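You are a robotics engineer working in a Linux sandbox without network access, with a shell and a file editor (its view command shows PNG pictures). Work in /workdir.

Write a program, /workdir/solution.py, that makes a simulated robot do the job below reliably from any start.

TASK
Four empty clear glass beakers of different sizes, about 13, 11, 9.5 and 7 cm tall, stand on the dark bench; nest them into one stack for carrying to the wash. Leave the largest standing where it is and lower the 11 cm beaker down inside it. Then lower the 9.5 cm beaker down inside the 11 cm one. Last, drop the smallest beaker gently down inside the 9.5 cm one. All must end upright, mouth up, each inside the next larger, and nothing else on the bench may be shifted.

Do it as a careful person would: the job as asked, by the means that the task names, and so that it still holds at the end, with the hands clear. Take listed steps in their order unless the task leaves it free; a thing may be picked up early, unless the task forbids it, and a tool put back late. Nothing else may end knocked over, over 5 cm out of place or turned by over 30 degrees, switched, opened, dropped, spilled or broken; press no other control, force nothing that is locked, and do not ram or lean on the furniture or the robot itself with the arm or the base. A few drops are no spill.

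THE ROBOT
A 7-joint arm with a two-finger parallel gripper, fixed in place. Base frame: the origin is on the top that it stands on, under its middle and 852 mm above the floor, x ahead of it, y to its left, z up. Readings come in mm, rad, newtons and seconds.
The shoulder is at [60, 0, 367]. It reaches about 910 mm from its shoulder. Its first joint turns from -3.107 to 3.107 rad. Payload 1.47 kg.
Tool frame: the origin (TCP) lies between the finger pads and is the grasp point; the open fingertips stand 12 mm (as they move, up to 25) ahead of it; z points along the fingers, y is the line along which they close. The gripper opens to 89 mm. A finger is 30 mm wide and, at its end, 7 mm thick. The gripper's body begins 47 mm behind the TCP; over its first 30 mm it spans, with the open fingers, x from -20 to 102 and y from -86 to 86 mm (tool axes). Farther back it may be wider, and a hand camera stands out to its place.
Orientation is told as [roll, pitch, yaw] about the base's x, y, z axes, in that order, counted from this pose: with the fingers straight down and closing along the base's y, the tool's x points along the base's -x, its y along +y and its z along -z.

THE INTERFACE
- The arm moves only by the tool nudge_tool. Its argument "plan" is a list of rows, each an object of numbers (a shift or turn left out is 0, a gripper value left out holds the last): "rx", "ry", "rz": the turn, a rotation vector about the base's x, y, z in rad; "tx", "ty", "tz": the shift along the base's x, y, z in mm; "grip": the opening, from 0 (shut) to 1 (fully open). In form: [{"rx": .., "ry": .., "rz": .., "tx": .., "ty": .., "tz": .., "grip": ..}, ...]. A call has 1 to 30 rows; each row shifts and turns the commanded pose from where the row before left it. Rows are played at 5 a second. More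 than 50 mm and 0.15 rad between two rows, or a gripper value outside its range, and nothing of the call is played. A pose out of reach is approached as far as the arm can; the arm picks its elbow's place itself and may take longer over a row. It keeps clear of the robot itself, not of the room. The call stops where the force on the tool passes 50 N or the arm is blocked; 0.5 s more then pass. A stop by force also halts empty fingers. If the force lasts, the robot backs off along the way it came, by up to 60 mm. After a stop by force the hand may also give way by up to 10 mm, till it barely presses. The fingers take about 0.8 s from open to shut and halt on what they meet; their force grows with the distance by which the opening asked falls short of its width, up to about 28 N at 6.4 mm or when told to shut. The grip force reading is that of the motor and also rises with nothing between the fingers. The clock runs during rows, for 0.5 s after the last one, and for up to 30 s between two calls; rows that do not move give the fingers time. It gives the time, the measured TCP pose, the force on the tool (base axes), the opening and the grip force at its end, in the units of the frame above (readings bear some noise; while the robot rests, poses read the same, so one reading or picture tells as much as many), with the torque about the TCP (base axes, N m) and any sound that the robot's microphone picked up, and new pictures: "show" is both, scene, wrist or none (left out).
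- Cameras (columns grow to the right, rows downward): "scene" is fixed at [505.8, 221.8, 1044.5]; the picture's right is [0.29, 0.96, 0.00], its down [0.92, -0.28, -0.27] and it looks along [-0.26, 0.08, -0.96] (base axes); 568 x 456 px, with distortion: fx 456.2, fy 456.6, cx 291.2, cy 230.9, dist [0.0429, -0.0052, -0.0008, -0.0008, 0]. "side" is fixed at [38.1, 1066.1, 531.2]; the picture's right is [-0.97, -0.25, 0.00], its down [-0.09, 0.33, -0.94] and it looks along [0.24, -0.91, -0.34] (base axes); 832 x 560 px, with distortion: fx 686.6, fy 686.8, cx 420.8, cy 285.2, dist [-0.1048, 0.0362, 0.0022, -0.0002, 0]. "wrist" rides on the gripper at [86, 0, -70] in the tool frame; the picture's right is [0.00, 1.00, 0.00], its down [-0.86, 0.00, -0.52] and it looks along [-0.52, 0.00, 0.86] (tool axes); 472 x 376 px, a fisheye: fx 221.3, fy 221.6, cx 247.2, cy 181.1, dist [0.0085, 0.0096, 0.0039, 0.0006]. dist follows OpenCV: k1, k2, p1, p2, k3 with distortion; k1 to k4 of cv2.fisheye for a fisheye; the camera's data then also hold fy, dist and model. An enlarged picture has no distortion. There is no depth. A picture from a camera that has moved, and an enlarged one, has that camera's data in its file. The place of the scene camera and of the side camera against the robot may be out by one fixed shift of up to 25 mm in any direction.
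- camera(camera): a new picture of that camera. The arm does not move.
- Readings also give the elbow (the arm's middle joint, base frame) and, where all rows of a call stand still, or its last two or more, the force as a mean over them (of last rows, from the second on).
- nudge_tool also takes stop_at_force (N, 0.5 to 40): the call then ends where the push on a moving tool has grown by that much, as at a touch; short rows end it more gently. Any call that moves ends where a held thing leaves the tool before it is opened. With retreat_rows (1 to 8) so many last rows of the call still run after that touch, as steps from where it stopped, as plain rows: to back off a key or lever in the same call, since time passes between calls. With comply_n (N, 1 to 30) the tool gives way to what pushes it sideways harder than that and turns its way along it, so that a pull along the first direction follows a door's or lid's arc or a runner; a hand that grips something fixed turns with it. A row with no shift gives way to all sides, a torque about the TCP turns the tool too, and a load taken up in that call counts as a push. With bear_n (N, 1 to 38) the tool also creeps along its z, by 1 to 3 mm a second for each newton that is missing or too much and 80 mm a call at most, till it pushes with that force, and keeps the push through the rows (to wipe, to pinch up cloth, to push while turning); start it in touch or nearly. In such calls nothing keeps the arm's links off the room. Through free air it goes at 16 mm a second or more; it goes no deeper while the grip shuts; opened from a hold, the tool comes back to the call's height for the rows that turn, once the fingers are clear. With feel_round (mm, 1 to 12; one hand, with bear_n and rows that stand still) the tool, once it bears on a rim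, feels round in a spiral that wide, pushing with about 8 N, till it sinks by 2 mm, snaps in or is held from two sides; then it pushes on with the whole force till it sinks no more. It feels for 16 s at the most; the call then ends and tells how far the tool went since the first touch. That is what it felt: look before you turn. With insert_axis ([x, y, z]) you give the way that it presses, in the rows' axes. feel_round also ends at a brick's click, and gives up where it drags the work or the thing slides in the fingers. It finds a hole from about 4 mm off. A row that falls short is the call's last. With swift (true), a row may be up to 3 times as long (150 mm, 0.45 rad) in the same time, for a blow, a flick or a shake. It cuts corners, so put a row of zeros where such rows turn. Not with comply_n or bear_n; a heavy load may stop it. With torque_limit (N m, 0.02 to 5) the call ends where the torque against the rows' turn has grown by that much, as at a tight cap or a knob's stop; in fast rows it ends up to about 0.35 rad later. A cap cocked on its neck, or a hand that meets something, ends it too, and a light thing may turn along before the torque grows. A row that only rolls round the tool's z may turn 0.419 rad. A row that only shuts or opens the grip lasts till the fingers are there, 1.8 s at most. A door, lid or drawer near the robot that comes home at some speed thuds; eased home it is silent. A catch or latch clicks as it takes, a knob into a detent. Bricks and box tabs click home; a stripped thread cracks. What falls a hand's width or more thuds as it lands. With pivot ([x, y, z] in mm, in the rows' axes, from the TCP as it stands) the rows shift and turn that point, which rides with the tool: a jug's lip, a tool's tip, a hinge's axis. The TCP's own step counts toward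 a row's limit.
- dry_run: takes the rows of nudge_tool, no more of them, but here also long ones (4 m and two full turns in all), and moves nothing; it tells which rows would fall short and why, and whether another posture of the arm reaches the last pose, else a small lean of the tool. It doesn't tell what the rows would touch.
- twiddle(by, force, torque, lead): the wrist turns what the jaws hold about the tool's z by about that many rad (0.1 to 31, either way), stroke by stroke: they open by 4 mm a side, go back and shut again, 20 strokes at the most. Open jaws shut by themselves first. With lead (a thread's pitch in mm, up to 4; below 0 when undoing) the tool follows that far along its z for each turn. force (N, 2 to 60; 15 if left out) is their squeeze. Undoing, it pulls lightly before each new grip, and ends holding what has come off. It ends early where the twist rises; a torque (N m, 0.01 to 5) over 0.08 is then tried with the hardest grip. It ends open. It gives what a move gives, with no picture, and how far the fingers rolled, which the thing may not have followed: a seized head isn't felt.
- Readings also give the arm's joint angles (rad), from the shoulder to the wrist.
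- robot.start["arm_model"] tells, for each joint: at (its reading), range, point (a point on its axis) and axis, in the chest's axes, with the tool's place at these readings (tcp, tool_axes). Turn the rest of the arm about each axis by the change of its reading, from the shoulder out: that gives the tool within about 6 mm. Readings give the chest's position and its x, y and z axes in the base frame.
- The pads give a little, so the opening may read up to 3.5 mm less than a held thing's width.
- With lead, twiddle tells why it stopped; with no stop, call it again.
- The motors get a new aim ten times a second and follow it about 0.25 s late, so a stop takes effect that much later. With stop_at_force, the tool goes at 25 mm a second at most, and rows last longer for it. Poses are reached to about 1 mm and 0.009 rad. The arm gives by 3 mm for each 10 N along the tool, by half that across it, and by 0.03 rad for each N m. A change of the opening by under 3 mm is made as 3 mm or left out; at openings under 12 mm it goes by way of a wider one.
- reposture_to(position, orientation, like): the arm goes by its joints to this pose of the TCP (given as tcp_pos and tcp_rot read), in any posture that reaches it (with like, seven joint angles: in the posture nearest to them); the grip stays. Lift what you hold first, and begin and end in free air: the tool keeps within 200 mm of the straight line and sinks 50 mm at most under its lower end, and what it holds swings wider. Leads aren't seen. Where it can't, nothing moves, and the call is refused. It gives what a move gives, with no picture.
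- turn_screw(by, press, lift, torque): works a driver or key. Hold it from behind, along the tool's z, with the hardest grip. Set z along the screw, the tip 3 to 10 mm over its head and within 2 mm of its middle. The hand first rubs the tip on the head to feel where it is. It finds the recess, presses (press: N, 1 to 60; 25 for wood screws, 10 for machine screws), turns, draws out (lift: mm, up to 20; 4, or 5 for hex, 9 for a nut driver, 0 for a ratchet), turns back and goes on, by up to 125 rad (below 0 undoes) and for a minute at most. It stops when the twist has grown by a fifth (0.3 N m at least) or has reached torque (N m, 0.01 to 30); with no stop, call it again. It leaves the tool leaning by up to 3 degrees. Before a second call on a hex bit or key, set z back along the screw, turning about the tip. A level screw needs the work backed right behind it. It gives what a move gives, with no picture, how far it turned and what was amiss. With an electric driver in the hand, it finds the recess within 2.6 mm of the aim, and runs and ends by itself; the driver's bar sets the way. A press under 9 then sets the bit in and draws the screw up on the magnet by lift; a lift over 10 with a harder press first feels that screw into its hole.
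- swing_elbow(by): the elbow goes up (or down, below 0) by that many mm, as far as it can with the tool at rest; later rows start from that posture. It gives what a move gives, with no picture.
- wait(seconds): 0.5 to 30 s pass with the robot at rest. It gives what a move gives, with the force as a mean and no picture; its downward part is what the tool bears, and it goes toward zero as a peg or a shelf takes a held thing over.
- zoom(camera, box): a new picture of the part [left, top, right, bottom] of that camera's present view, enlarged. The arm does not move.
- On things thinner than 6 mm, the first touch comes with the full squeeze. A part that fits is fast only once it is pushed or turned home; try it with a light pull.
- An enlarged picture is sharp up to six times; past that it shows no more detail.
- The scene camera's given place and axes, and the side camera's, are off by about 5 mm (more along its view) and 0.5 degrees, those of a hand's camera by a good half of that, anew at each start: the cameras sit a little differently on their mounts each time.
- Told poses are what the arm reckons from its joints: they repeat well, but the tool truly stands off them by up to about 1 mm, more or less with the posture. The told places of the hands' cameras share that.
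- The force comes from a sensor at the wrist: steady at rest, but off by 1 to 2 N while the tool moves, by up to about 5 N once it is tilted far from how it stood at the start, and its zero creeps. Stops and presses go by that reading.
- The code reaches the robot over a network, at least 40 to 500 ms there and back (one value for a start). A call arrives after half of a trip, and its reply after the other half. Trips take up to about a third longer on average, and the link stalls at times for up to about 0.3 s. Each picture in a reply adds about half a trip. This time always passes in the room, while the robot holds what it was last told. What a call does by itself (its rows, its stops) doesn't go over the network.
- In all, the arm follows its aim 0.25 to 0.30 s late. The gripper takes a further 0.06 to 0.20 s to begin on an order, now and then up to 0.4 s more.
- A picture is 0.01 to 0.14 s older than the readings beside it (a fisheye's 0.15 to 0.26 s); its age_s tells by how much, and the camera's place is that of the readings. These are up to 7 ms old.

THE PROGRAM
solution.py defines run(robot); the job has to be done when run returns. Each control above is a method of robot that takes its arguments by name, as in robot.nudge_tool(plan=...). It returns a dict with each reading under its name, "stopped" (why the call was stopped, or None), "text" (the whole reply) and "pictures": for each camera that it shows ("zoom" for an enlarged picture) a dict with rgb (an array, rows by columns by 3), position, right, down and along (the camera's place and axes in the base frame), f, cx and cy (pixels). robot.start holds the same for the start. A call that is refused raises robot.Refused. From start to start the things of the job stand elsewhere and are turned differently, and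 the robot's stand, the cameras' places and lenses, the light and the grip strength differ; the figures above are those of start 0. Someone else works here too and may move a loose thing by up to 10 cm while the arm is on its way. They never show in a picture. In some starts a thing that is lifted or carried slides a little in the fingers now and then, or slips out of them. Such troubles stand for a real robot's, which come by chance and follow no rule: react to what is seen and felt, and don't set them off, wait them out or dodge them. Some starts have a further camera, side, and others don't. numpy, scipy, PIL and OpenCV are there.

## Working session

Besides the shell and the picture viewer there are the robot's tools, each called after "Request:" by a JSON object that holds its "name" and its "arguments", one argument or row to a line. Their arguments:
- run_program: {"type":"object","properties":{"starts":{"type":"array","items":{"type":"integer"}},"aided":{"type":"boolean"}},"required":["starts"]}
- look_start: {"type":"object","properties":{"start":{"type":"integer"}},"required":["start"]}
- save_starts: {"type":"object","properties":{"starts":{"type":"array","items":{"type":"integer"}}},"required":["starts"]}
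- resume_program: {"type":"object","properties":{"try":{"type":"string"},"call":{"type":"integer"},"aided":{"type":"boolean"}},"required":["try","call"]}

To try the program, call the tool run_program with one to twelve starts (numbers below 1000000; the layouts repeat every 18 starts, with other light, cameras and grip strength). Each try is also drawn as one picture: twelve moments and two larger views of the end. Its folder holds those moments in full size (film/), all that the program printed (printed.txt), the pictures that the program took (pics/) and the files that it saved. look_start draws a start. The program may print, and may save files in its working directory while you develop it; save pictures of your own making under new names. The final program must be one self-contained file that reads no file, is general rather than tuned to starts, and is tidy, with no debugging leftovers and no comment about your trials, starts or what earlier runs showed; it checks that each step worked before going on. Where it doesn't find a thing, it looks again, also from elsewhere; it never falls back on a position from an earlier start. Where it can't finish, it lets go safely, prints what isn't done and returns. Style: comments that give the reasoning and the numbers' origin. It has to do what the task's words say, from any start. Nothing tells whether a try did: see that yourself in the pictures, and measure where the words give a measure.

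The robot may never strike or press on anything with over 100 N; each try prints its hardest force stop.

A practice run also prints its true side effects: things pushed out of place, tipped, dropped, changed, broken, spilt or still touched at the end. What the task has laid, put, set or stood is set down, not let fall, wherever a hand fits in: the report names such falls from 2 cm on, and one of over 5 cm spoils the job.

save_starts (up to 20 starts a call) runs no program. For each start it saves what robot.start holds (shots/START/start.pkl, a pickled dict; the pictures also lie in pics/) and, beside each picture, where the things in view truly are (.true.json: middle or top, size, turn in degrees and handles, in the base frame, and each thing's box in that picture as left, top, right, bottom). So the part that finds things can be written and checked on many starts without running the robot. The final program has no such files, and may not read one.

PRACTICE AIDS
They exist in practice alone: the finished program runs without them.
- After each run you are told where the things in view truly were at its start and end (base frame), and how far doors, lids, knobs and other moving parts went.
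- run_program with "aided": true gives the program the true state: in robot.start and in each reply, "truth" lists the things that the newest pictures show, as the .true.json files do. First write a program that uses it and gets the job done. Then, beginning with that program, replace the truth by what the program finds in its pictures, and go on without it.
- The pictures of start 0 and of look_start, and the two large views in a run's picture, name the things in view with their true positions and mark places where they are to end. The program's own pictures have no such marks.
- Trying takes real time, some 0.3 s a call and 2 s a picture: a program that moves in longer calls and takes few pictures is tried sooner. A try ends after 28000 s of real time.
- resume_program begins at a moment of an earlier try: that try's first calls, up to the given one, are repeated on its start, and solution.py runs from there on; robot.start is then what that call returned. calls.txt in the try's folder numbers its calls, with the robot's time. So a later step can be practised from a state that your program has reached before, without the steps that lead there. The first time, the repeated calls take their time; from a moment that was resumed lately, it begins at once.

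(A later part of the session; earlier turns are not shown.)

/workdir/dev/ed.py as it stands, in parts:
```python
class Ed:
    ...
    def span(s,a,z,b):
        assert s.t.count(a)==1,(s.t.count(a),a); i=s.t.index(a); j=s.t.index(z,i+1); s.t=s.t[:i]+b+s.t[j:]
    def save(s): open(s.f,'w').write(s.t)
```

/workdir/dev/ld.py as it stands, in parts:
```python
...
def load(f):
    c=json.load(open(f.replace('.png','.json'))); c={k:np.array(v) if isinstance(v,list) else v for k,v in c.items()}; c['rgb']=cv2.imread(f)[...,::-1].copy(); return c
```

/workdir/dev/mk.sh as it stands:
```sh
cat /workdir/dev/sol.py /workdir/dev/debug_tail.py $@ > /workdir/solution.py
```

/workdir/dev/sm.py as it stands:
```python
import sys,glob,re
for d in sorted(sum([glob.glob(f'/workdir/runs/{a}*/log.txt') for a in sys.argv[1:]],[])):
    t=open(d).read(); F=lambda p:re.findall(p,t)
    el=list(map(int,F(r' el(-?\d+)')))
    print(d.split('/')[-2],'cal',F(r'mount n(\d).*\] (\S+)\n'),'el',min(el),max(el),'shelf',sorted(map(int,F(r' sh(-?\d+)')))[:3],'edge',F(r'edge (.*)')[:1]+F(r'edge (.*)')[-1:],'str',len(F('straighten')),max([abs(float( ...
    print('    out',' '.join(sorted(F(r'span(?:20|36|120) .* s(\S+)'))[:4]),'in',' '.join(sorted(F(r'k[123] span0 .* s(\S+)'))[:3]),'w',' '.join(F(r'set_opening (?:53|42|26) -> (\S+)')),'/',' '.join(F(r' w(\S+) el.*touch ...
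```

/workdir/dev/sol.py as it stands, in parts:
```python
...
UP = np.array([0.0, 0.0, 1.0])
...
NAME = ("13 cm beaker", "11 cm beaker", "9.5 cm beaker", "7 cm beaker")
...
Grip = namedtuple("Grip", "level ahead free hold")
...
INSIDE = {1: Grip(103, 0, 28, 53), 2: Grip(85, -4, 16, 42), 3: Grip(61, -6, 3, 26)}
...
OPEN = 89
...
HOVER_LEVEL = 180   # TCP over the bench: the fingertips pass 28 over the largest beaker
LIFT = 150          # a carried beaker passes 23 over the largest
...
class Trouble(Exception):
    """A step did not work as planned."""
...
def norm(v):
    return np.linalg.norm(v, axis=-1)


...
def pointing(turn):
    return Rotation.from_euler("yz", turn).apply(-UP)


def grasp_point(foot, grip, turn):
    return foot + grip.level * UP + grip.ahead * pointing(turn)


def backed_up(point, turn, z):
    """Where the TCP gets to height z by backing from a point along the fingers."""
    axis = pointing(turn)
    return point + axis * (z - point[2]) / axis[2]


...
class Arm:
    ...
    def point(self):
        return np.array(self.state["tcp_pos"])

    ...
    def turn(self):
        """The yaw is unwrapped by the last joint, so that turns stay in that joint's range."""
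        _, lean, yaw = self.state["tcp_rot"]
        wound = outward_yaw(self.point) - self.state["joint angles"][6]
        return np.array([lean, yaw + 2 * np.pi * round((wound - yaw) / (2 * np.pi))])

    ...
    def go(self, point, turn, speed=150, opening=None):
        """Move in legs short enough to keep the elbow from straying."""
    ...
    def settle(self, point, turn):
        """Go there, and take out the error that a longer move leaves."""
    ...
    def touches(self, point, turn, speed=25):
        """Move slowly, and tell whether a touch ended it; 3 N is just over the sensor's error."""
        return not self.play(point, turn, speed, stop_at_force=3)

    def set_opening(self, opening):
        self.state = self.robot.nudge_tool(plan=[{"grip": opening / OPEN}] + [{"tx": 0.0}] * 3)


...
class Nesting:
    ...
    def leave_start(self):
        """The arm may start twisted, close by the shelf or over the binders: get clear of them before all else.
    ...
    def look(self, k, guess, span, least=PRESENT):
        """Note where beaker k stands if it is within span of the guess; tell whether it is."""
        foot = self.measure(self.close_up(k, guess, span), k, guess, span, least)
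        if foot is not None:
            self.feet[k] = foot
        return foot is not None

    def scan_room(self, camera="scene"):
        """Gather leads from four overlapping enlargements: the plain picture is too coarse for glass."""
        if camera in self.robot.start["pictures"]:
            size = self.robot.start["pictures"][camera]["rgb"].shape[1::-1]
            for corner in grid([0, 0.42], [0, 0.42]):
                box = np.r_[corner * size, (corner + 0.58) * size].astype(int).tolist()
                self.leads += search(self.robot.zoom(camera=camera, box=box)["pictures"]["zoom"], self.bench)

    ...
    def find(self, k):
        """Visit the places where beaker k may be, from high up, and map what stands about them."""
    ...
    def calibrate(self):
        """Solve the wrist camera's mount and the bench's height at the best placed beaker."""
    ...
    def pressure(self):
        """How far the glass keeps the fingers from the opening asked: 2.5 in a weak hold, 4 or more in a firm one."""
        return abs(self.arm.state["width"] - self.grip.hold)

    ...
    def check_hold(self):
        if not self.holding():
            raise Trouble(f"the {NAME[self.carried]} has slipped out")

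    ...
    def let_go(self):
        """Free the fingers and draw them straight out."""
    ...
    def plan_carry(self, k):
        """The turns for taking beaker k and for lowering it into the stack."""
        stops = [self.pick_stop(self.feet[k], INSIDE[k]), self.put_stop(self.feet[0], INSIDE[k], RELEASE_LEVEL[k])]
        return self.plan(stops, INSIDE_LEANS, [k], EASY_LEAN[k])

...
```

```bash
cd /workdir && python dev/sm.py 025; grep -n -B14 -A25 "set_opening 26" runs/025_start69/log.txt | head -120
```

```text
025_start66 cal [('6', '0.9')] el -76 71 shelf [76, 76, 82] edge ['-44 220', '-44 220'] str 6 0.82 plans - - -
    out 0.47 0.51 0.55 0.56 in 0.18 0.48 0.49 w 48.3 37.5 21.6 /  sway 0.46 [1.2 0. ] 0.75 [0.6 0. ] 0.65 [-0.6 -0.6 ] touch 
025_start67 cal [('5', '1.4')] el -62 31 shelf [81, 82, 101] edge ['-40 220', '-40 210'] str 11 0.37 plans - - -
    out 0.38 0.53 0.63 0.68 in 0.24 0.50 0.61 w 47.6 35.9 21.8 / 47.6 sway 0.74 [ 1.2 -0.6 ] 0.88 [ 0.6 -1.2 ] 0.75 [1.2 0. ] touch 107.2
025_start68 cal [('5', '1.1')] el -100 33 shelf [9, 36, 40] edge ['-48 270', '-48 270'] str 10 0.62 plans [(-8,0.3),(-8,-0.9)] [(-8,0.3),(-8,-0.9)] [(-4,-1.5),(-4,-0.9)]
    out 0.42 0.58 0.58 0.61 in 0.16 0.59 0.60 w 47.6 36.7 21.2 / 47.6 sway 0.72 [-0.6 0. ] 0.77 [1.8 1.2] 0.80 [-0.6 -1.2 ] touch 108.3
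025_start69 cal [('5', '1.3')] el -65 33 shelf [49, 49, 49] edge ['-44 260', '-44 250'] str 5 0.59 plans - - - [(0,-0.6),(0,-0.6)]
    out 0.55 0.56 0.63 0.68 in 0.20 0.21 0.67 w 50.7 37.8 24.6 24.2 / 50.7 sway 0.64 [0.6 0.6] 0.45 [ 1.2 -0.6 ] 0.85 [-0.6 0. ] touch 107.3
025_start70 cal [('6', '1.0')] el -80 20 shelf [6, 52, 80] edge ['-46 230', '-46 220'] str 5 0.39 plans - [(2,-0.6),(2,0.3)] -
    out 0.62 0.68 0.69 0.70 in 0.23 0.62 0.66 w 49.5 38.1 23.7 /  sway 0.59 [0.6 1.2] 0.87 [0. 0.6] 0.82 [-2.4 0. ] touch 
025_start71 cal [('5', '1.7')] el -13 35 shelf [41, 44, 46] edge ['-84 260', '-86 270'] str 12 0.47 plans - - None [(24,0.0),(24,0.3)] [(2,0.6),(2,0.9)]
    out 0.34 0.52 0.68 0.72 in 0.26 0.65 0.70 w 48.3 37.3 20.5 / 48.3 54.5 sway 0.85 [0. 1.2] 0.81 [ 1.2 -0.6 ] 0.57 [ 0.6 -1.8 ] touch 107.2 48.1
025_start72 cal [('6', '0.7')] el -109 107 shelf [33, 68, 76] edge ['-48 240', '-48 240'] str 12 0.88 plans - - -
    out 0.49 0.57 0.67 0.69 in 0.27 0.61 0.63 w 48.8 37.6 22.8 /  sway 0.58 [0.6 0. ] 0.77 [1.8 0.6] 0.69 [-1.2 0. ] touch 
025_start73 cal [('6', '1.5')] el -14 36 shelf [76, 76, 76] edge ['-44 240', '-46 260'] str 4 0.28 plans [(6,0.3),(6,0.3)] [(6,0.3),(6,0.3)] [(14,0.3),(14,0.3)] [(14,0.0),(14,0.3)] [(4,0.3),(4,0.0)]
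    out 0.56 0.62 0.65 0.65 in 0.23 0.62 0.72 w 47.7 35.5 20.4 / 51.4 sway 0.75 [0. 0. 0.] 0.91 [0.6 0. ] 0.71 [1.8 0.6] touch 46.1
025_start74 cal [('6', '0.9')] el -24 20 shelf [77, 77, 85] edge ['-50 280', '-50 270'] str 5 0.32 plans - - -
    out 0.57 0.59 0.61 0.67 in 0.22 0.68 0.70 w 48.1 36.3 20.5 /  sway 0.63 [1.8 0.6] 0.87 [1.2 0. ] 0.81 [0. 0. 0.] touch 
025_start75 cal [('6', '1.5')] el -30 34 shelf [47, 47, 47] edge ['-44 210', '-46 230'] str 8 0.41 plans [(14,0.0),(14,0.3)] - [(2,0.9),(2,0.3)]
    out 0.54 0.56 0.69 0.70 in 0.24 0.70 0.72 w 49.6 38.7 22.4 / 49.6 sway 0.44 [ 0.6 -1.2 ] 0.66 [0.6 0. ] 0.45 [1.8 0.6] touch 110.5
025_start76 cal [('6', '1.8')] el -31 43 shelf [59, 84, 108] edge ['-48 220', '-48 210'] str 6 0.44 plans - - None [(28,0.0),(28,0.3)] -
    out 0.54 0.62 0.63 0.64 in 0.23 0.54 0.55 w 48.4 38.0 22.0 / 53.6 sway 0.49 [2.4 0. ] 0.46 [0. 0.6] 0.71 [0. 0.6] touch 48.6
025_start77 cal [('6', '2.9')] el -45 62 shelf [67, 68, 85] edge ['-50 210', '-50 210'] str 8 0.44 plans - - -
    out 0.62 0.65 0.69 0.70 in 0.18 0.57 0.62 w 48.1 37.3 21.6 /  sway 0.67 [0. 1.2] 0.82 [1.8 1.2] 0.68 [0. 0. 0.] touch 
106- 154.5 plan [(0, 0.3)]
107- 156.2 play [255.  123.  187.9] err[ 0.5  0.4 -0.2] sh141 w88.9 el-27 F[-0.3, -0.2, -0.1]   
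108- 156.2 fit k0 span20 [254.8 123.2  -2.3] d[-0.2  0.2 -0.2] s0.94
109- 156.2 fit k1 span0 [254.5 123.4   2. ] d[0.1 0.  0.1] s0.85
110- 156.2 fit k2 span0 [254.1 123.4   6.1] d[-0.4  0.   0.2] s0.82
111- 156.2 plan [(0, 0.3), (0, 0.3)]
112- 158.8 play [386.2 176.  182.8] err[ 0.1 -0.4 -0.6] sh92 w88.9 el-5 F[0.2, -0.3, -0.6]   
113- 159.9 straighten q3 -0.24 -0.04 d0.4 
114- 161.7 play [516.9 228.5 177.9] err[-0.2 -0.  -0.3] sh52 w88.9 el5 F[0.0, -0.3, -0.4]   
115- 161.7 fit k3 span20 [517.  230.1  -3.3] d[ 0.1  1.6 -1.2] s0.87
116- 164.3 set_opening 3 -> 3.1 F[-0.1, -0.5, -0.3]
117- 165.9 play [517.6 230.2 114.9] err[ 0.4 -0.1  0.3] sh52 w3.1 el5 F[0.1, -0.2, -0.6]   
118- 169.0 play [517.6 230.2  64.9] err[ 0.2 -0.4 -0.3] sh49 w3.1 el5 F[0.0, -0.1, -0.2]  touch 
119- 169.0 touches False level 66.7
120: 171.1 set_opening 26 -> 24.6 F[-0.6, 0.4, 1.6]
121- 172.9 set_opening 3 -> 2.0 F[0.3, -0.6, -0.3]
122- 174.8 play [518.2 230.3 109.6] err[-0.3 -0.4  0.9] sh49 w2.0 el4 F[-0.3, -0.2, -0.2]   
123- 176.2 play [517.9 229.9 187.9] err[-0.2  0.  -0.2] sh52 w2.0 el4 F[0.1, -0.6, 0.1]   
124- 176.2 plan [(0, -0.6)]
125- 178.1 play [386.3 176.6 187.8] err[-0.1 -0.3 -0.4] sh52 w88.9 el0 F[0.0, -0.2, -0.4]   
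126- 180.0 play [254.9 123.3 187.9] err[-0.1 -0.2 -0.6] sh94 w88.9 el-1 F[-0.1, -0.2, -0.1]   
127- 180.0 fit k0 span20 [254.5 122.8  -2.6] d[-0.4 -0.5 -0.6] s0.82
128- 180.0 fit k2 span0 [253.6 123.    5.4] d[-0.1 -0.1 -0.5] s0.73
129- 180.0 fit k3 span0 [253.2 120.4   7. ] d[-0.4 -2.9 -3. ] s0.20
130- 180.0 plan [(0, -0.6), (0, -0.6)]
131- 182.6 play [386.2 176.7 182.6] err[0.6 0.1 0.4] sh93 w88.9 el-1 F[-0.1, -0.5, -0.2]   
132- 184.4 play [517.6 230.2 177.9] err[0.1 0.4 0.2] sh52 w88.9 el3 F[0.0, -0.1, -0.4]   
133- 184.4 fit k3 span20 [516.5 229.2  -3.3] d[-1.  -1.1 -1.2] s0.88
134- 187.0 set_opening 3 -> 2.0 F[-0.1, -0.2, -0.5]
135- 188.7 play [516.8 229.7 114.9] err[ 0.3  0.3 -0.2] sh52 w2.0 el4 F[-0.1, 0.0, -0.1]   
136- 191.5 play [516.8 229.7  64.9] err[-0.4  0.  -0.4] sh50 w2.0 el8 F[-0.2, -0.5, -0.2]  touch 
137- 191.5 touches False level 66.6
138: 193.6 set_opening 26 -> 24.2 F[-0.2, -0.3, 0.4]
139- 194.9 play [516.8 229.7  74.9] err[ 0.6 -0.1  0.7] sh49 w24.2 el8 F[-0.1, -0.5, -0.6]   
140- 197.2 play [516.8 229.7 214.9] err[-0.5  0.1 -0. ] sh49 w24.2 el3 F[0.0, -0.2, -0.9]   
141- 197.2 sight_carried 50 0.85 [-0.6  0.   0. ]
142- 199.5 play [385.4 176.4 214.9] err[ 0.5  0.2 -0.6] sh56 w24.2 el-1 F[0.2, -0.4, -0.5]   
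143- 201.6 play [254.6 123.1 214.9] err[-0.5  0.   0.3] sh99 w24.2 el-4 F[0.2, -0.4, -0.5]   
144- 201.6 fit k0 span20 [254.6 123.   -2.5] d[ 0.  -0.1 -0.4] s0.56
145- 202.8 play [254.1 123.5 215.2] err[ 0.1 -0.5 -0.2] sh146 w24.2 el-4 F[-0.1, 0.1, -0.8]   
146- 208.1 play [254.1 123.5 107.9] err[-0.2 -0.1 -0.1] sh120 w24.2 el-1 F[0.0, -0.3, -0.5]  touch 
147- 208.1 touches False level 109.9
148- 211.6 play [254.1 123.5  97.9] err[ 0.5 -0.1 -1.3] sh116 w24.2 el-1 F[-0.3, -0.4, -0.6]  touch 
149- 211.6 touches False level 98.7
150- 213.6 set_opening 3 -> 3.5 F[-0.2, -0.1, 0.1]
151- 215.5 play [254.6 123.4 142.5] err[-0.4  0.  -0.6] sh116 w3.5 el-3 F[0.1, -0.3, -0.4]   
152- 216.9 play [254.2 123.4 187.9] err[-0.4 -0.3  0.4] sh129 w3.5 el-3 F[0.0, -0.2, -0.2]   
153- 216.9 plan [(0, -0.6)]
154- 218.5 play [254.7 123.2 187.9] err[ 1.   0.3 -0.3] sh141 w88.9 el-4 F[-0.3, -0.2, -0.1]   
155- 218.5 fit k0 span20 [254.5 122.6  -2.4] d[-0.2 -0.6 -0.3] s0.81
156- 218.5 fit k2 span0 [253.6 122.8   5.4] d[-0.1 -0.2 -0.5] s0.73
157- 218.5 fit k3 span0 [251.9 122.8   7.8] d[-1.8 -0.3 -2.1] s0.67
158- 218.5 plan [(0, -0.6)]
159- 220.7 play [254.5 122.8 292.9] err[-0.1 -0.  -0. ] sh124 w88.9 el-5 F[0.0, 0.0, -0.1]   
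```

```bash
cd /workdir && ls runs/025_start69 && sed -n 1,6p runs/025_start69/calls.txt | cut -c1-400; grep -n "set_opening\| w5[0-9]\| w3[0-9]\| w4[0-9]" runs/025_start69/log.txt | cut -c1-130 | head -50; grep -h "set_opening \(53\|42\|26\)" runs/02[0-5]*/log.txt | awk '{print $3,$5}' | sort -k1,1n -k2,2n | awk '{a[$1]=a[$1]" "$2} END{for(k in a) print k":"a[k]}'
```

```text
calls.txt
film
film.png
log.txt
map.pkl
pics
printed.txt
solution.py
1 0.2 s zoom
2 2.1 s zoom
3 4.0 s zoom
4 5.7 s zoom
5 8.6 s nudge_tool
6 10.1 s nudge_tool
52:  67.8 set_opening 28 -> 28.5 F[-0.2, 0.1, -0.5]
56:  73.8 set_opening 53 -> 50.7 F[0.1, 0.1, -0.3]
57:  75.0 play [455.4 503.3 110.9] err[-0.4  0.2 -1.3] sh177 w50.3 el-22 F[0.0, -0.1, -2.0]   
58:  77.4 play [455.4 503.3 250.9] err[0.5 0.5 1.3] sh163 w50.3 el-18 F[0.2, -0.1, -1.7]   
60:  81.1 play [355.6 313.4 251.6] err[ 1.2 -0.3  0.3] sh136 w50.3 el1 F[0.3, -0.1, -1.8]   
61:  83.8 play [255.4 122.9 250.9] err[-0.1  0.2  0.2] sh130 w50.3 el-2 F[0.3, -0.1, -1.8]   
63:  85.1 play [254.7 122.7 251.1] err[-0.6  0.5 -0.5] sh150 w50.3 el-0 F[0.3, 0.0, -2.0]   
64:  86.4 play [254.7 122.7 251.1] err[ 0.3 -0.8  0.1] sh150 w50.3 el-1 F[0.2, 0.1, -1.8]   
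65:  87.5 play [254.7 122.7 251.1] err[-0.6  0.1 -0.4] sh150 w50.3 el-1 F[0.1, 0.0, -1.7]   
66:  93.9 play [254.7 122.7 114.9] err[-0.3  0.1  1.7] sh121 w50.3 el0 F[0.0, -0.1, -1.8]  touch 
68:  99.0 play [254.7 122.7 104.9] err[-0.5 -0.3  0.3] sh119 w50.7 el0 F[-0.1, -0.5, 0.0]  touch stopped in row 16: the force on t
70: 101.1 set_opening 28 -> 28.1 F[0.1, -0.2, -0.5]
84: 115.8 set_opening 16 -> 15.6 F[0.0, -0.2, -0.5]
88: 125.5 set_opening 42 -> 37.8 F[0.1, -0.1, -0.8]
89: 126.8 play [317.2 570.7  96.9] err[-0.3 -1.  -0.2] sh254 w37.8 el-13 F[0.4, -0.1, -1.4]   
90: 129.3 play [317.2 570.7 236.9] err[-0.2 -0.  -0. ] sh230 w37.8 el-12 F[-0.1, 0.0, -1.2]   
92: 131.9 play [296.3 421.6 236.9] err[-0.1  0.7  0.1] sh179 w38.2 el-4 F[0.1, 0.0, -1.2]   
93: 134.2 play [275.6 272.4 236.9] err[ 0.4  0.3 -0.3] sh139 w38.2 el-3 F[0.3, 0.2, -1.5]   
94: 136.6 play [254.9 123.3 236.9] err[0.1 0.1 0.1] sh134 w38.2 el-29 F[0.1, 0.0, -1.2]   
96: 137.9 play [254.1 123.8 237. ] err[-0.1 -0.6  0.1] sh149 w38.2 el-28 F[0.0, -0.3, -1.4]   
97: 139.0 play [254.1 123.8 237. ] err[-0.2  0.7 -0.4] sh149 w38.2 el-28 F[0.4, -0.4, -1.3]   
98: 140.0 play [254.1 123.8 237. ] err[ 0.6 -0.4  0.3] sh149 w38.2 el-29 F[0.1, -0.2, -1.2]   
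99: 146.1 play [254.1 123.8 110.9] err[ 0.7 -0.4 -1.2] sh121 w38.2 el-11 F[0.2, -0.2, -0.7]  touch 
101: 149.3 play [254.1 123.8 100.9] err[-0.4 -0.6  0.4] sh118 w38.2 el-9 F[0.1, -0.5, -1.3]  touch 
103: 151.4 set_opening 16 -> 16.4 F[-0.3, -0.3, -0.1]
116: 164.3 set_opening 3 -> 3.1 F[-0.1, -0.5, -0.3]
120: 171.1 set_opening 26 -> 24.6 F[-0.6, 0.4, 1.6]
121: 172.9 set_opening 3 -> 2.0 F[0.3, -0.6, -0.3]
134: 187.0 set_opening 3 -> 2.0 F[-0.1, -0.2, -0.5]
138: 193.6 set_opening 26 -> 24.2 F[-0.2, -0.3, 0.4]
150: 213.6 set_opening 3 -> 3.5 F[-0.2, -0.1, 0.1]
26: 18.4 18.5 19.6 20.3 20.4 20.4 20.5 20.5 20.8 20.8 21.2 21.2 21.3 21.6 21.6 21.6 21.8 22.0 22.0 22.0 22.0 22.1 22.1 22.1 22.1 22.4 22.4 22.7 22.8 23.2 23.5 23.5 23.7 24.2 24.6
42: 34.8 35.2 35.2 35.5 35.7 35.9 36.0 36.3 36.4 36.4 36.4 36.4 36.5 36.5 36.7 36.7 36.8 37.1 37.2 37.2 37.3 37.3 37.4 37.5 37.6 37.6 37.6 37.7 37.7 37.7 37.8 38.0 38.1 38.1 38.2 38.5 38.7 42.1
53: 46.0 46.4 46.8 47.1 47.2 47.3 47.3 47.5 47.6 47.6 47.6 47.6 47.7 48.0 48.0 48.0 48.0 48.0 48.0 48.0 48.0 48.1 48.1 48.1 48.1 48.3 48.3 48.4 48.4 48.5 48.8 48.8 48.8 49.5 49.6 50.7
```

```bash
cd /workdir && grep -h "set_opening \(28\|16\|3\) " runs/02[0-5]*/log.txt | awk '{print $3,$5}' | sort -k1,1n -k2,2n | awk '{a[$1]=a[$1]" "$2} END{for(k in a) print k":"a[k]}'; grep -n "17[01]\.[0-9]\|16[89]\.[0-9]" runs/025_start69/calls.txt | cut -c1-300
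```

```text
3: 1.9 1.9 2.0 2.0 2.0 2.0 2.2 2.3 2.3 2.3 2.3 2.3 2.3 2.3 2.4 2.4 2.4 2.4 2.4 2.4 2.4 2.4 2.4 2.4 2.7 2.8 2.8 2.8 2.8 2.8 2.9 2.9 2.9 3.0 3.1 3.1 3.1 3.1 3.1 3.1 3.1 3.1 3.2 3.2 3.2 3.2 3.2 3.2 3.3 3.5 3.5 3.5 3.6 3.6 3.6 3.6 3.6 3.6 3.6 3.6 3.6 3.6 3.6 3.6 3.7 3.7 3.9 3.9 3.9 4.0 4.0 4.1
16: 15.6 15.6 15.6 15.6 15.6 15.6 15.6 15.6 15.6 15.6 15.6 15.6 15.6 15.6 15.6 15.6 15.6 15.6 15.6 15.6 15.6 15.6 15.6 15.6 15.6 15.6 15.7 15.7 15.7 15.9 15.9 16.0 16.0 16.0 16.0 16.0 16.0 16.0 16.0 16.0 16.0 16.0 16.0 16.0 16.1 16.1 16.1 16.1 16.1 16.1 16.1 16.1 16.1 16.3 16.3 16.3 16.3 16.3 16.3 16.3 16.3 16.4 16.4 16.4 16.4 16.4 16.4 16.4 16.4 16.4 16.5 16.5 16.5 16.5 16.8 16.8
28: 27.5 27.5 27.5 27.5 27.5 27.5 27.5 27.5 27.5 27.5 27.6 27.6 27.6 27.6 27.6 27.6 27.6 27.6 27.6 27.6 27.6 27.6 27.6 27.6 27.6 27.7 27.7 27.7 27.7 27.8 27.8 27.9 27.9 27.9 27.9 28.0 28.0 28.0 28.0 28.0 28.0 28.0 28.1 28.1 28.1 28.1 28.1 28.1 28.1 28.1 28.1 28.1 28.1 28.3 28.3 28.3 28.3 28.3 28.3 28.3 28.3 28.4 28.4 28.4 28.4 28.5 28.5 28.5 28.5 28.5 28.5 28.5 28.5 28.5
98:98 169.0 s nudge_tool
99:99 171.1 s nudge_tool
```

```bash
cd /workdir && python - <<'E'
import pickle,re
T={66:-4.2,67:-2.2,68:.3,69:-4.8,70:-5.7,71:-2.7,72:-8.8,73:-1.7,74:-.7,75:-5.7,76:-.7,77:-3.2}
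R=[]
for s,t in T.items():
    b=pickle.load(open(f'runs/025_start{s}/map.pkl','rb'))['bench']
    L=open(f'runs/025_start{s}/log.txt').read()
    R.append((round(b-t,1),s,re.findall(r'touches (\w+) level (\S+)\n.*set_opening (?:53|42|26) -> (\S+)',L), re.findall(r'touches (\w+) level (\S+)\n.*set_opening (?:28|16|3) ',L)))
for r in sorted(R): print(*r)
E
```

```text
0.2 68 [('False', '103.4', '47.6'), ('False', '88.7', '36.7'), ('False', '66.4', '21.2')] [('True', '108.3'), ('False', '103.4'), ('False', '101.0')]
0.4 72 [('False', '103.0', '48.8'), ('False', '89.3', '37.6'), ('False', '66.5', '22.8')] [('False', '107.0'), ('False', '103.7'), ('False', '99.1')]
0.6 77 [('False', '103.3', '48.1'), ('False', '88.9', '37.3'), ('False', '67.8', '21.6')] [('False', '107.0'), ('False', '102.4'), ('False', '99.9')]
0.8 71 [('False', '103.5', '48.3'), ('False', '89.6', '37.3'), ('False', '67.4', '20.5')] [('True', '107.2'), ('False', '102.8'), ('False', '100.1')]
0.9 67 [('False', '102.9', '47.6'), ('False', '88.2', '35.9'), ('False', '66.5', '21.8')] [('True', '107.2'), ('False', '103.5'), ('False', '99.9')]
0.9 74 [('False', '102.7', '48.1'), ('False', '88.9', '36.3'), ('False', '66.8', '20.5')] [('False', '106.4'), ('False', '102.2'), ('False', '101.1')]
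1.1 70 [('False', '103.8', '49.5'), ('False', '88.7', '38.1'), ('False', '66.9', '23.7')] [('False', '107.4'), ('False', '102.3'), ('False', '100.0')]
1.3 66 [('False', '103.4', '48.3'), ('False', '88.5', '37.5'), ('False', '66.9', '21.6')] [('False', '108.4'), ('False', '102.6'), ('False', '100.6')]
1.4 75 [('False', '103.3', '49.6'), ('False', '89.7', '38.7'), ('False', '66.5', '22.4')] [('True', '110.5'), ('False', '103.7'), ('False', '100.0')]
1.4 76 [('False', '102.9', '48.4'), ('False', '89.3', '38.0'), ('False', '66.8', '22.0')] [('False', '106.6'), ('False', '102.3'), ('False', '99.8')]
1.5 73 [('False', '103.1', '47.7'), ('False', '88.5', '35.5'), ('False', '66.9', '20.4')] [('False', '107.0'), ('False', '102.5'), ('False', '99.0')]
2.7 69 [('False', '103.4', '50.7'), ('False', '88.8', '37.8'), ('False', '66.7', '24.6'), ('False', '66.6', '24.2')] [('True', '107.3'), ('False', '103.4'), ('False', '98.7')]
```

```bash
cd /workdir && ls -lt dev | head -40; cat dev/hook2.py; ls runs | sed 's/_.*//' | uniq -c
```

```text
total 220
-rw-r--r-- 1 agent agent 46983 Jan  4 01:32 sol.py
-rw-r--r-- 1 agent agent    86 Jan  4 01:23 hook2.py
-rw-r--r-- 1 agent agent  1759 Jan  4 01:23 simik.py
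-rw-r--r-- 1 agent agent   596 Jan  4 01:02 hook1.py
-rw-r--r-- 1 agent agent   485 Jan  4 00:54 te.py
-rw-r--r-- 1 agent agent   979 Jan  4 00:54 sm.py
-rw-r--r-- 1 agent agent  2575 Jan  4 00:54 debug_tail.py
-rw-r--r-- 1 agent agent 40160 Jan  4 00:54 sol_v2.py
-rw-r--r-- 1 agent agent  1106 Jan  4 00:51 exp2.py
-rw-r--r-- 1 agent agent  1418 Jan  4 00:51 armfit.py
-rw-r--r-- 1 agent agent  1268 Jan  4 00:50 room.py
-rw-r--r-- 1 agent agent   341 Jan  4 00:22 ed.py
-rw-r--r-- 1 agent agent   263 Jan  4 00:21 ld.py
-rw-r--r-- 1 agent agent  1513 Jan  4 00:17 t3.py
-rw-r--r-- 1 agent agent  1487 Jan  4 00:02 exp1.py
-rw-r--r-- 1 agent agent  1140 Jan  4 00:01 vm.py
-rw-r--r-- 1 agent agent    77 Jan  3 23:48 mk.sh
-rw-r--r-- 1 agent agent  1805 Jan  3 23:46 t4.py
-rw-r--r-- 1 agent agent  1589 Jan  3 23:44 t2.py
-rw-r--r-- 1 agent agent   810 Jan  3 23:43 t1.py
-rw-r--r-- 1 agent agent  6331 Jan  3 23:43 vis.py
-rw-r--r-- 1 agent agent  1477 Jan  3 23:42 z3.py
-rw-r--r-- 1 agent agent  2181 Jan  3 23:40 p5.py
-rw-r--r-- 1 agent agent  1767 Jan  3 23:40 z2.py
-rw-r--r-- 1 agent agent  1076 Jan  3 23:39 z1.py
-rw-r--r-- 1 agent agent  3163 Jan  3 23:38 p4.py
-rw-r--r-- 1 agent agent   757 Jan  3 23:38 v1.py
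-rw-r--r-- 1 agent agent  2834 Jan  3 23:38 p3.py
-rw-r--r-- 1 agent agent  3548 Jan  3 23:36 p2.py
-rw-r--r-- 1 agent agent  8188 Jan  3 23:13 collect.py
-rw-r--r-- 1 agent agent  2772 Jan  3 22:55 p1.py
-rw-r--r-- 1 agent agent   702 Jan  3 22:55 truth.py
-rw-r--r-- 1 agent agent  1964 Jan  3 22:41 base.py

_run2=run
def run(robot):
    robot.start['pictures'].pop('side',None); _run2(robot)
      1 002
      1 003
      1 005
      1 006
      3 007
      9 008
      1 009
      1 010
      1 011
      2 012
      1 013
      2 014
      4 015
      6 016
      8 017
      1 018
      5 019
      1 020
     12 021
      7 023
      3 024
     12 025
```

```bash
cd /workdir && cat > dev/hook3.py <<'E'

def _work(s):
    s.scan_room(); s.leave_start()
    for k in range(4): s.find(k)
    s.calibrate()
    print('bench',round(s.bench,1))
    for k in (1,2,3):
        grip=INSIDE[k]; turn=s.plan_carry(k)[0]
        s.arm.go(backed_up(grasp_point(s.feet[k],grip,turn),turn,s.bench+HOVER_LEVEL),turn,opening=OPEN)
        s.look(k,s.feet[k],20)
        g=grasp_point(s.feet[k],grip,turn); s.arm.set_opening(grip.free); s.grip=grip
        s.arm.settle(g-50*pointing(turn),turn)
        out=[]
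        for d in (0,2,4,6,8):
            t=s.arm.touches(g+d*pointing(turn),turn,speed=25 if d==0 else 4)
            lv=s.arm.point[2]-s.bench
            s.arm.set_opening(grip.hold); a=s.arm.state
            s.arm.go(g+d*pointing(turn)+5*UP,turn,speed=25); b=s.arm.state
            s.arm.touches(g+d*pointing(turn)-3*UP,turn,speed=3); l2=s.arm.point[2]-s.bench
            out.append(f"d{d}{'T' if t else ''} l{lv:.1f} w{a['width']} g{a['grip_force']} Fz{a['ft_force'][2]} >w{b['width']} l{l2:.1f}")
            s.arm.set_opening(grip.free)
            if a['ft_force'][2]>15: break
        print(k,round(np.degrees(turn[0])),' | '.join(out))
        s.let_go()
Nesting.work=_work
E
sh dev/mk.sh dev/hook3.py
```

```text
(no output)
```

Request:
{"name": "run_program", "arguments": {
  "starts": [69,68,70],
  "aided": true
}}

```text
start 69: the program ran to its end; ended at 311 s after 141 calls; force stops 0; side effects: none; picture: runs/026_start69/film.png
truly, at the start (base frame, mm): glass beaker middle [455.0, 504.0, 51.0], turned -145.0 degrees; beaker top [256.0, 123.0, -1.0], turned 121.0 degrees; dirty glass beaker middle [317.0, 571.0, 42.0], turned 141.0 degrees; beaker top [455.0, 504.0, -1.0], turned -145.0 degrees; glass beaker middle [518.0, 231.0, 30.0], turned 61.0 degrees; dirty beaker top [317.0, 571.0, -1.0], turned 141.0 degrees; glass beaker middle [256.0, 123.0, 59.0], turned 121.0 degrees
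truly, at the end (base frame, mm): glass beaker middle [457.0, 505.0, 51.0], turned -145.0 degrees; beaker top [256.0, 123.0, -1.0], turned 121.0 degrees; dirty glass beaker middle [317.0, 571.0, 42.0], turned 140.0 degrees; beaker top [457.0, 505.0, -1.0], turned -145.0 degrees; glass beaker middle [518.0, 232.0, 30.0], turned 53.0 degrees; dirty beaker top [317.0, 571.0, -1.0], turned 140.0 degrees; safety goggles middle [638.0, 121.0, 32.0], turned -134.0 degrees; pen middle [491.0, 12.0, 0.0], turned -44.0 degrees; glass beaker middle [256.0, 123.0, 59.0], turned 121.0 degrees; stapler arm middle [802.0, 336.0, 36.0], turned to -0.0 degrees (shut 0.0, open 9.0); rubber stamp middle [622.0, 510.0, 34.0], turned -134.0 degrees; stapler middle [803.0, 337.0, 11.0], turned -114.0 degrees; ring binder middle [402.0, -110.0, 154.0], turned -134.0 degrees; ring binder middle [343.0, -171.0, 154.0], turned -134.0 degrees
truly, parts that move: stapler arm turns from 0 (shut) to 9 (open) degrees: -0 at the start, -0 to -0 on the way, -0 at the end; sixth assay bench cabinet top drawer slides from 0 (shut) to 430 (open) mm: 0 at the start, 0 to 0 on the way, 0 at the end
bench -3.4
1 0 d0 l103.2 w49.5 g0.2 Fz-0.9 >w49.5 l103.1 | d2 l101.0 w48.0 g0.1 Fz-0.5 >w48.0 l100.8 | d4 l98.3 w48.0 g0.1 Fz-0.3 >w48.0 l98.7 | d6 l97.4 w48.0 g0.0 Fz-0.8 >w48.0 l97.3 | d8 l95.6 w48.0 g0.1 Fz-0.7 >w48.0 l95.4
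2 0 d0 l88.7 w36.3 g0.0 Fz-0.7 >w36.3 l88.7 | d2 l86.5 w35.1 g0.0 Fz-0.9 >w35.1 l86.5 | d4 l86.1 w35.1 g0.0 Fz-1.0 >w35.1 l84.8 | d6 l82.7 w35.1 g0.1 Fz-1.0 >w35.1 l82.5 | d8 l81.0 w34.7 g0.1 Fz-0.4 >w34.7 l81.0
3 0 d0 l66.5 w22.2 g0.0 Fz0.9 >w22.2 l66.7 | d2 l64.3 w19.9 g0.1 Fz0.4 >w19.9 l64.6 | d4 l63.5 w18.3 g0.0 Fz0.1 >w18.3 l63.5 | d6 l61.1 w17.2 g0.0 Fz0.1 >w17.2 l61.0 | d8 l59.9 w17.2 g0.0 Fz-0.7 >w17.2 l59.0
All four beakers stand nested.

start 68: the program ran to its end; ended at 318 s after 147 calls; force stops 0; side effects: none; picture: runs/026_start68/film.png
truly, at the start (base frame, mm): glass beaker middle [429.0, 538.0, 56.0], turned 131.0 degrees; beaker top [352.0, 95.0, 4.0], turned -111.0 degrees; dirty glass beaker middle [285.0, 472.0, 47.0], turned -96.0 degrees; beaker top [429.0, 538.0, 4.0], turned 131.0 degrees; glass beaker middle [655.0, 286.0, 35.0], turned -29.0 degrees; dirty beaker top [285.0, 472.0, 4.0], turned -96.0 degrees; ring binder middle [380.0, -124.0, 159.0], turned -138.0 degrees; glass beaker middle [352.0, 95.0, 64.0], turned -111.0 degrees; ring binder middle [317.0, -181.0, 159.0], turned -138.0 degrees; media bottle middle [368.0, -132.0, 740.0], turned -157.0 degrees; pen middle [478.0, -9.0, 5.0], turned -48.0 degrees; ring binder middle [254.0, -238.0, 159.0], turned -138.0 degrees; safety goggles middle [632.0, 90.0, 37.0], turned -138.0 degrees
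truly, at the end (base frame, mm): glass beaker middle [426.0, 537.0, 56.0], turned 131.0 degrees; beaker top [352.0, 95.0, 4.0], turned -111.0 degrees; dirty glass beaker middle [285.0, 473.0, 47.0], turned -97.0 degrees; beaker top [426.0, 537.0, 4.0], turned 131.0 degrees; glass beaker middle [656.0, 283.0, 35.0], turned -29.0 degrees; dirty beaker top [285.0, 473.0, 4.0], turned -97.0 degrees; stapler arm middle [811.0, 292.0, 41.0], turned to -0.0 degrees (shut 0.0, open 9.0); stapler middle [812.0, 293.0, 16.0], turned -118.0 degrees; rubber stamp middle [792.0, 389.0, 39.0], turned -138.0 degrees; safety goggles middle [632.0, 90.0, 37.0], turned -138.0 degrees; glass beaker middle [352.0, 95.0, 64.0], turned -111.0 degrees; pen middle [478.0, -9.0, 5.0], turned -48.0 degrees; batch card middle [552.0, 625.0, 1.0], turned -138.0 degrees
truly, parts that move: stapler arm turns from 0 (shut) to 9 (open) degrees: -0 at the start, -0 to -0 on the way, -0 at the end; sixth assay bench cabinet top drawer slides from 0 (shut) to 430 (open) mm: 0 at the start, 0 to 0 on the way, 0 at the end
bench 0.2
1 -8 d0 l103.3 w47.3 g0.1 Fz-0.4 >w47.3 l103.0 | d2 l100.9 w47.6 g0.0 Fz-0.8 >w47.6 l101.0 | d4 l98.7 w46.1 g0.1 Fz-0.2 >w46.1 l99.2 | d6 l97.1 w45.6 g0.1 Fz-0.1 >w45.6 l96.9 | d8 l94.5 w45.6 g0.1 Fz2.7 >w45.6 l96.6
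2 -8 d0 l89.2 w36.7 g0.0 Fz0.0 >w36.7 l89.1 | d2 l86.7 w36.7 g0.1 Fz-0.2 >w36.7 l87.1 | d4 l84.8 w36.7 g0.0 Fz0.2 >w36.7 l84.7 | d6 l83.6 w36.7 g0.1 Fz-0.9 >w36.7 l82.4 | d8 l81.2 w36.7 g0.0 Fz0.0 >w36.7 l81.3
3 -4 d0 l67.5 w20.4 g0.0 Fz2.1 >w21.6 l68.1 | d2 l65.4 w20.1 g0.2 Fz2.5 >w21.2 l66.3 | d4 l63.5 w17.2 g0.0 Fz-0.2 >w17.2 l63.6 | d6 l61.2 w16.0 g0.0 Fz0.4 >w16.0 l61.1 | d8 l59.0 w16.0 g0.1 Fz0.1 >w16.0 l59.2
All four beakers stand nested.

start 70: the program ran to its end; ended at 293 s after 144 calls; force stops 0; side effects: none; picture: runs/026_start70/film.png
truly, at the start (base frame, mm): glass beaker middle [542.0, 285.0, 50.0], turned -162.0 degrees; beaker top [319.0, 304.0, -2.0], turned -143.0 degrees; dirty glass beaker middle [364.0, 126.0, 42.0], turned 154.0 degrees; beaker top [542.0, 285.0, -2.0], turned -162.0 degrees; glass beaker middle [494.0, 387.0, 29.0], turned -29.0 degrees; dirty beaker top [364.0, 126.0, -2.0], turned 154.0 degrees; ring binder middle [446.0, -108.0, 153.0], turned -135.0 degrees; ring binder middle [386.0, -168.0, 153.0], turned -135.0 degrees; media bottle middle [513.0, -36.0, 734.0], turned -143.0 degrees; media bottle middle [434.0, -117.0, 734.0], turned -155.0 degrees; ring binder middle [325.0, -228.0, 153.0], turned -135.0 degrees; tip box middle [631.0, 78.0, 676.0], turned -136.0 degrees; ring binder middle [265.0, -288.0, 153.0], turned -135.0 degrees; pen middle [538.0, 12.0, -1.0], turned -45.0 degrees
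truly, at the end (base frame, mm): glass beaker middle [545.0, 285.0, 50.0], turned -163.0 degrees; beaker top [319.0, 304.0, -2.0], turned -143.0 degrees; dirty glass beaker middle [364.0, 125.0, 42.0], turned 156.0 degrees; beaker top [545.0, 285.0, -2.0], turned -163.0 degrees; glass beaker middle [494.0, 387.0, 29.0], turned -33.0 degrees; dirty beaker top [364.0, 125.0, -2.0], turned 156.0 degrees; rubber stamp middle [628.0, 454.0, 33.0], turned -135.0 degrees; glass beaker middle [319.0, 304.0, 58.0], turned -143.0 degrees; batch card middle [582.0, 648.0, -5.0], turned -135.0 degrees; safety goggles middle [687.0, 118.0, 32.0], turned -135.0 degrees; stapler arm middle [856.0, 328.0, 35.0], turned to -0.0 degrees (shut 0.0, open 9.0); stapler middle [857.0, 329.0, 10.0], turned -115.0 degrees; pen middle [538.0, 12.0, -1.0], turned -45.0 degrees
truly, parts that move: stapler arm turns from 0 (shut) to 9 (open) degrees: -0 at the start, -0 to -0 on the way, -0 at the end; sixth assay bench cabinet top drawer slides from 0 (shut) to 430 (open) mm: 0 at the start, 0 to 0 on the way, 0 at the end
bench -4.6
1 0 d0 l103.9 w49.5 g0.2 Fz-0.7 >w50.1 l103.4 | d2 l101.0 w47.1 g0.1 Fz-0.3 >w47.1 l100.8 | d4 l99.7 w47.1 g0.1 Fz-0.8 >w47.1 l98.9 | d6 l97.8 w47.1 g0.0 Fz-0.4 >w47.1 l97.3 | d8 l94.9 w47.1 g0.0 Fz-0.4 >w47.1 l95.1
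2 2 d0 l89.8 w38.7 g0.1 Fz-1.1 >w39.3 l89.6 | d2 l87.0 w36.9 g0.0 Fz-0.3 >w36.9 l86.8 | d4 l84.6 w35.7 g0.0 Fz-0.1 >w35.7 l84.7 | d6 l83.3 w35.7 g0.1 Fz0.0 >w35.7 l83.8 | d8 l81.6 w35.7 g0.1 Fz0.6 >w35.7 l81.2
3 0 d0 l67.4 w22.5 g0.1 Fz0.5 >w22.5 l67.5 | d2 l65.2 w20.7 g0.0 Fz0.1 >w20.7 l65.2 | d4 l62.7 w20.1 g0.0 Fz0.1 >w20.1 l62.5 | d6 l61.2 w19.5 g0.1 Fz0.0 >w19.5 l61.1 | d8 l59.8 w19.5 g0.1 Fz-0.1 >w19.5 l59.5
All four beakers stand nested.
```

```bash
cd /workdir && cp dev/sol.py dev/sol_v3.py && python - <<'E'
import sys; sys.path.insert(0,'/workdir/dev')
from ed import Ed
e=Ed()
e.r('''# Inside, the tips go 28 to 31 deep. Any shallower, the wall folds them inward and the
# hold is weak. They meet the glass at openings of 48, 37 and 21; `hold` is 5 past that.
INSIDE = {1: Grip(103, 0, 28, 53), 2: Grip(85, -4, 16, 42), 3: Grip(61, -6, 3, 26)}
# With the TCP any lower over the bench, the fingers' linkage would wedge in the
# largest mouth. The feet are then 0, 6 and 21 over the floors they are to stand on.
RELEASE_LEVEL = {1: 107, 2: 103, 3: 100}
''','''# Inside, the tips go 30 to 33 deep. A few mm shallower, the wall folds them inward and the
# hold is weak. They meet the glass at openings of 47, 36 and 20; 6 past that gives the full force.
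INSIDE = {1: Grip(101, 0, 28, 53), 2: Grip(83, -4, 16, 42), 3: Grip(59, -6, 3, 26)}
# How far the glass keeps the fingers from the opening asked: in any hold, and in a firm one.
HELD, FIRM = 1.5, 3
# With the TCP any lower over the bench, the fingers' linkage would wedge in the
# largest mouth. The feet are then 0, 8 and 23 over the floors they are to stand on.
RELEASE_LEVEL = {1: 105, 2: 103, 3: 100}
''')
e.r('''        """How far the glass keeps the fingers from the opening asked: 2.5 in a weak hold, 4 or more in a firm one."""
''','''        """How far the glass keeps the fingers from the opening asked."""
''')
e.r("return self.pressure() > 1.5 or","return self.pressure() > HELD or")
e.span('''    def pick(self, k, grip, turn):''','''    def let_go(self):''','''    def take_hold(self, k, grip, turn):
        """Feel the way to the grip's depth and press on the glass; gives the TCP's place."""
        self.grip, grasp = grip, grasp_point(self.feet[k], grip, turn)
        if self.arm.touches(grasp, turn) and norm(self.arm.point - grasp) > 3:
            raise Trouble(f"the fingers met something at the {NAME[k]}")
        self.arm.set_opening(grip.hold)
        return grasp

    def pick(self, k, grip, turn):
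        """Look at beaker k once more from right over it, take it and lift it."""
        planned = self.feet[k]
        self.arm.go(backed_up(grasp_point(planned, grip, turn), turn, self.bench + HOVER_LEVEL), turn, opening=OPEN)
        if not self.look(k, planned, 20):
            self.find(k)
            raise Trouble(f"the {NAME[k]} was not where it had been")
        self.arm.set_opening(grip.free)
        self.arm.settle(grasp_point(self.feet[k], grip, turn) - 52 * pointing(turn), turn)  # still short of the rim
        grasp = self.take_hold(k, grip, turn)
        if self.pressure() < FIRM:  # the beaker stands lower than measured
            self.arm.set_opening(grip.free)
            grasp = self.take_hold(k, grip._replace(level=grip.level - 4), turn)
        if self.pressure() < HELD:
            raise Trouble(f"the fingers found no hold on the {NAME[k]}")
        self.carried = k
        self.arm.go(grasp + 10 * UP, turn, speed=50)  # try the hold where a fall does no harm
        if self.pressure() < HELD:
            self.arm.touches(grasp, turn, speed=8)
            self.let_go()
            raise Trouble(f"the hold on the {NAME[k]} gave way")
        self.arm.go(grasp + LIFT * UP, turn, speed=100)
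        self.check_hold()

''')
e.r('''        grip, turn = INSIDE[k], turns[1]
        self.pick(k, grip, turns[0])
''','''        self.pick(k, INSIDE[k], turns[0])
        grip, turn = self.grip, turns[1]
''')
e.save()
E
cat dev/ed.py; grep -n "def let_go" -B3 -A3 dev/sol.py; sh dev/mk.sh; python -c "import ast;ast.parse(open('/workdir/solution.py').read())"
```

```text
class Ed:
    def __init__(s,f='/workdir/dev/sol.py'): s.f=f; s.t=open(f).read()
    def r(s,a,b):
        assert s.t.count(a)==1,(s.t.count(a),a); s.t=s.t.replace(a,b)
    def span(s,a,z,b):
        assert s.t.count(a)==1,(s.t.count(a),a); i=s.t.index(a); j=s.t.index(z,i+1); s.t=s.t[:i]+b+s.t[j:]
    def save(s): open(s.f,'w').write(s.t)
833-        self.arm.go(grasp + LIFT * UP, turn, speed=100)
834-        self.check_hold()
835-
836:    def let_go(self):
837-        """Free the fingers and draw them straight out."""
838-        self.arm.set_opening(self.grip.free)
839-        self.carried, turn = None, self.arm.turn
```

```bash
cd /workdir && python - <<'E'
import sys; sys.path.insert(0,'/workdir/dev')
from ed import Ed
e=Ed()
e.r('''        """Feel the way to the grip's depth and press on the glass; gives the TCP's place."""
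        self.grip, grasp = grip, grasp_point(self.feet[k], grip, turn)
        if''','''        """Feel the way in, from just short of the rim, and press on the glass; gives the TCP's place."""
        self.arm.set_opening(grip.free)
        self.grip, grasp = grip, grasp_point(self.feet[k], grip, turn)
        if norm(grasp - self.arm.point) > 10:
            self.arm.settle(grasp - 52 * pointing(turn), turn)
        if''')
e.r('''        self.arm.set_opening(grip.free)
        self.arm.settle(grasp_point(self.feet[k], grip, turn) - 52 * pointing(turn), turn)  # still short of the rim
''','')
e.r('''lower than measured
            self.arm.set_opening(grip.free)
''','''lower than measured
''')
e.save()
E
sh dev/mk.sh; grep -n "def take_hold" -A34 dev/sol.py
```

```text
804:    def take_hold(self, k, grip, turn):
805-        """Feel the way in, from just short of the rim, and press on the glass; gives the TCP's place."""
806-        self.arm.set_opening(grip.free)
807-        self.grip, grasp = grip, grasp_point(self.feet[k], grip, turn)
808-        if norm(grasp - self.arm.point) > 10:
809-            self.arm.settle(grasp - 52 * pointing(turn), turn)
810-        if self.arm.touches(grasp, turn) and norm(self.arm.point - grasp) > 3:
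811-            raise Trouble(f"the fingers met something at the {NAME[k]}")
812-        self.arm.set_opening(grip.hold)
813-        return grasp
814-
815-    def pick(self, k, grip, turn):
816-        """Look at beaker k once more from right over it, take it and lift it."""
817-        planned = self.feet[k]
818-        self.arm.go(backed_up(grasp_point(planned, grip, turn), turn, self.bench + HOVER_LEVEL), turn, opening=OPEN)
819-        if not self.look(k, planned, 20):
820-            self.find(k)
821-            raise Trouble(f"the {NAME[k]} was not where it had been")
822-        grasp = self.take_hold(k, grip, turn)
823-        if self.pressure() < FIRM:  # the beaker stands lower than measured
824-            grasp = self.take_hold(k, grip._replace(level=grip.level - 4), turn)
825-        if self.pressure() < HELD:
826-            raise Trouble(f"the fingers found no hold on the {NAME[k]}")
827-        self.carried = k
828-        self.arm.go(grasp + 10 * UP, turn, speed=50)  # try the hold where a fall does no harm
829-        if self.pressure() < HELD:
830-            self.arm.touches(grasp, turn, speed=8)
831-            self.let_go()
832-            raise Trouble(f"the hold on the {NAME[k]} gave way")
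833-        self.arm.go(grasp + LIFT * UP, turn, speed=100)
834-        self.check_hold()
835-
836-    def let_go(self):
837-        """Free the fingers and draw them straight out."""
838-        self.arm.set_opening(self.grip.free)
```

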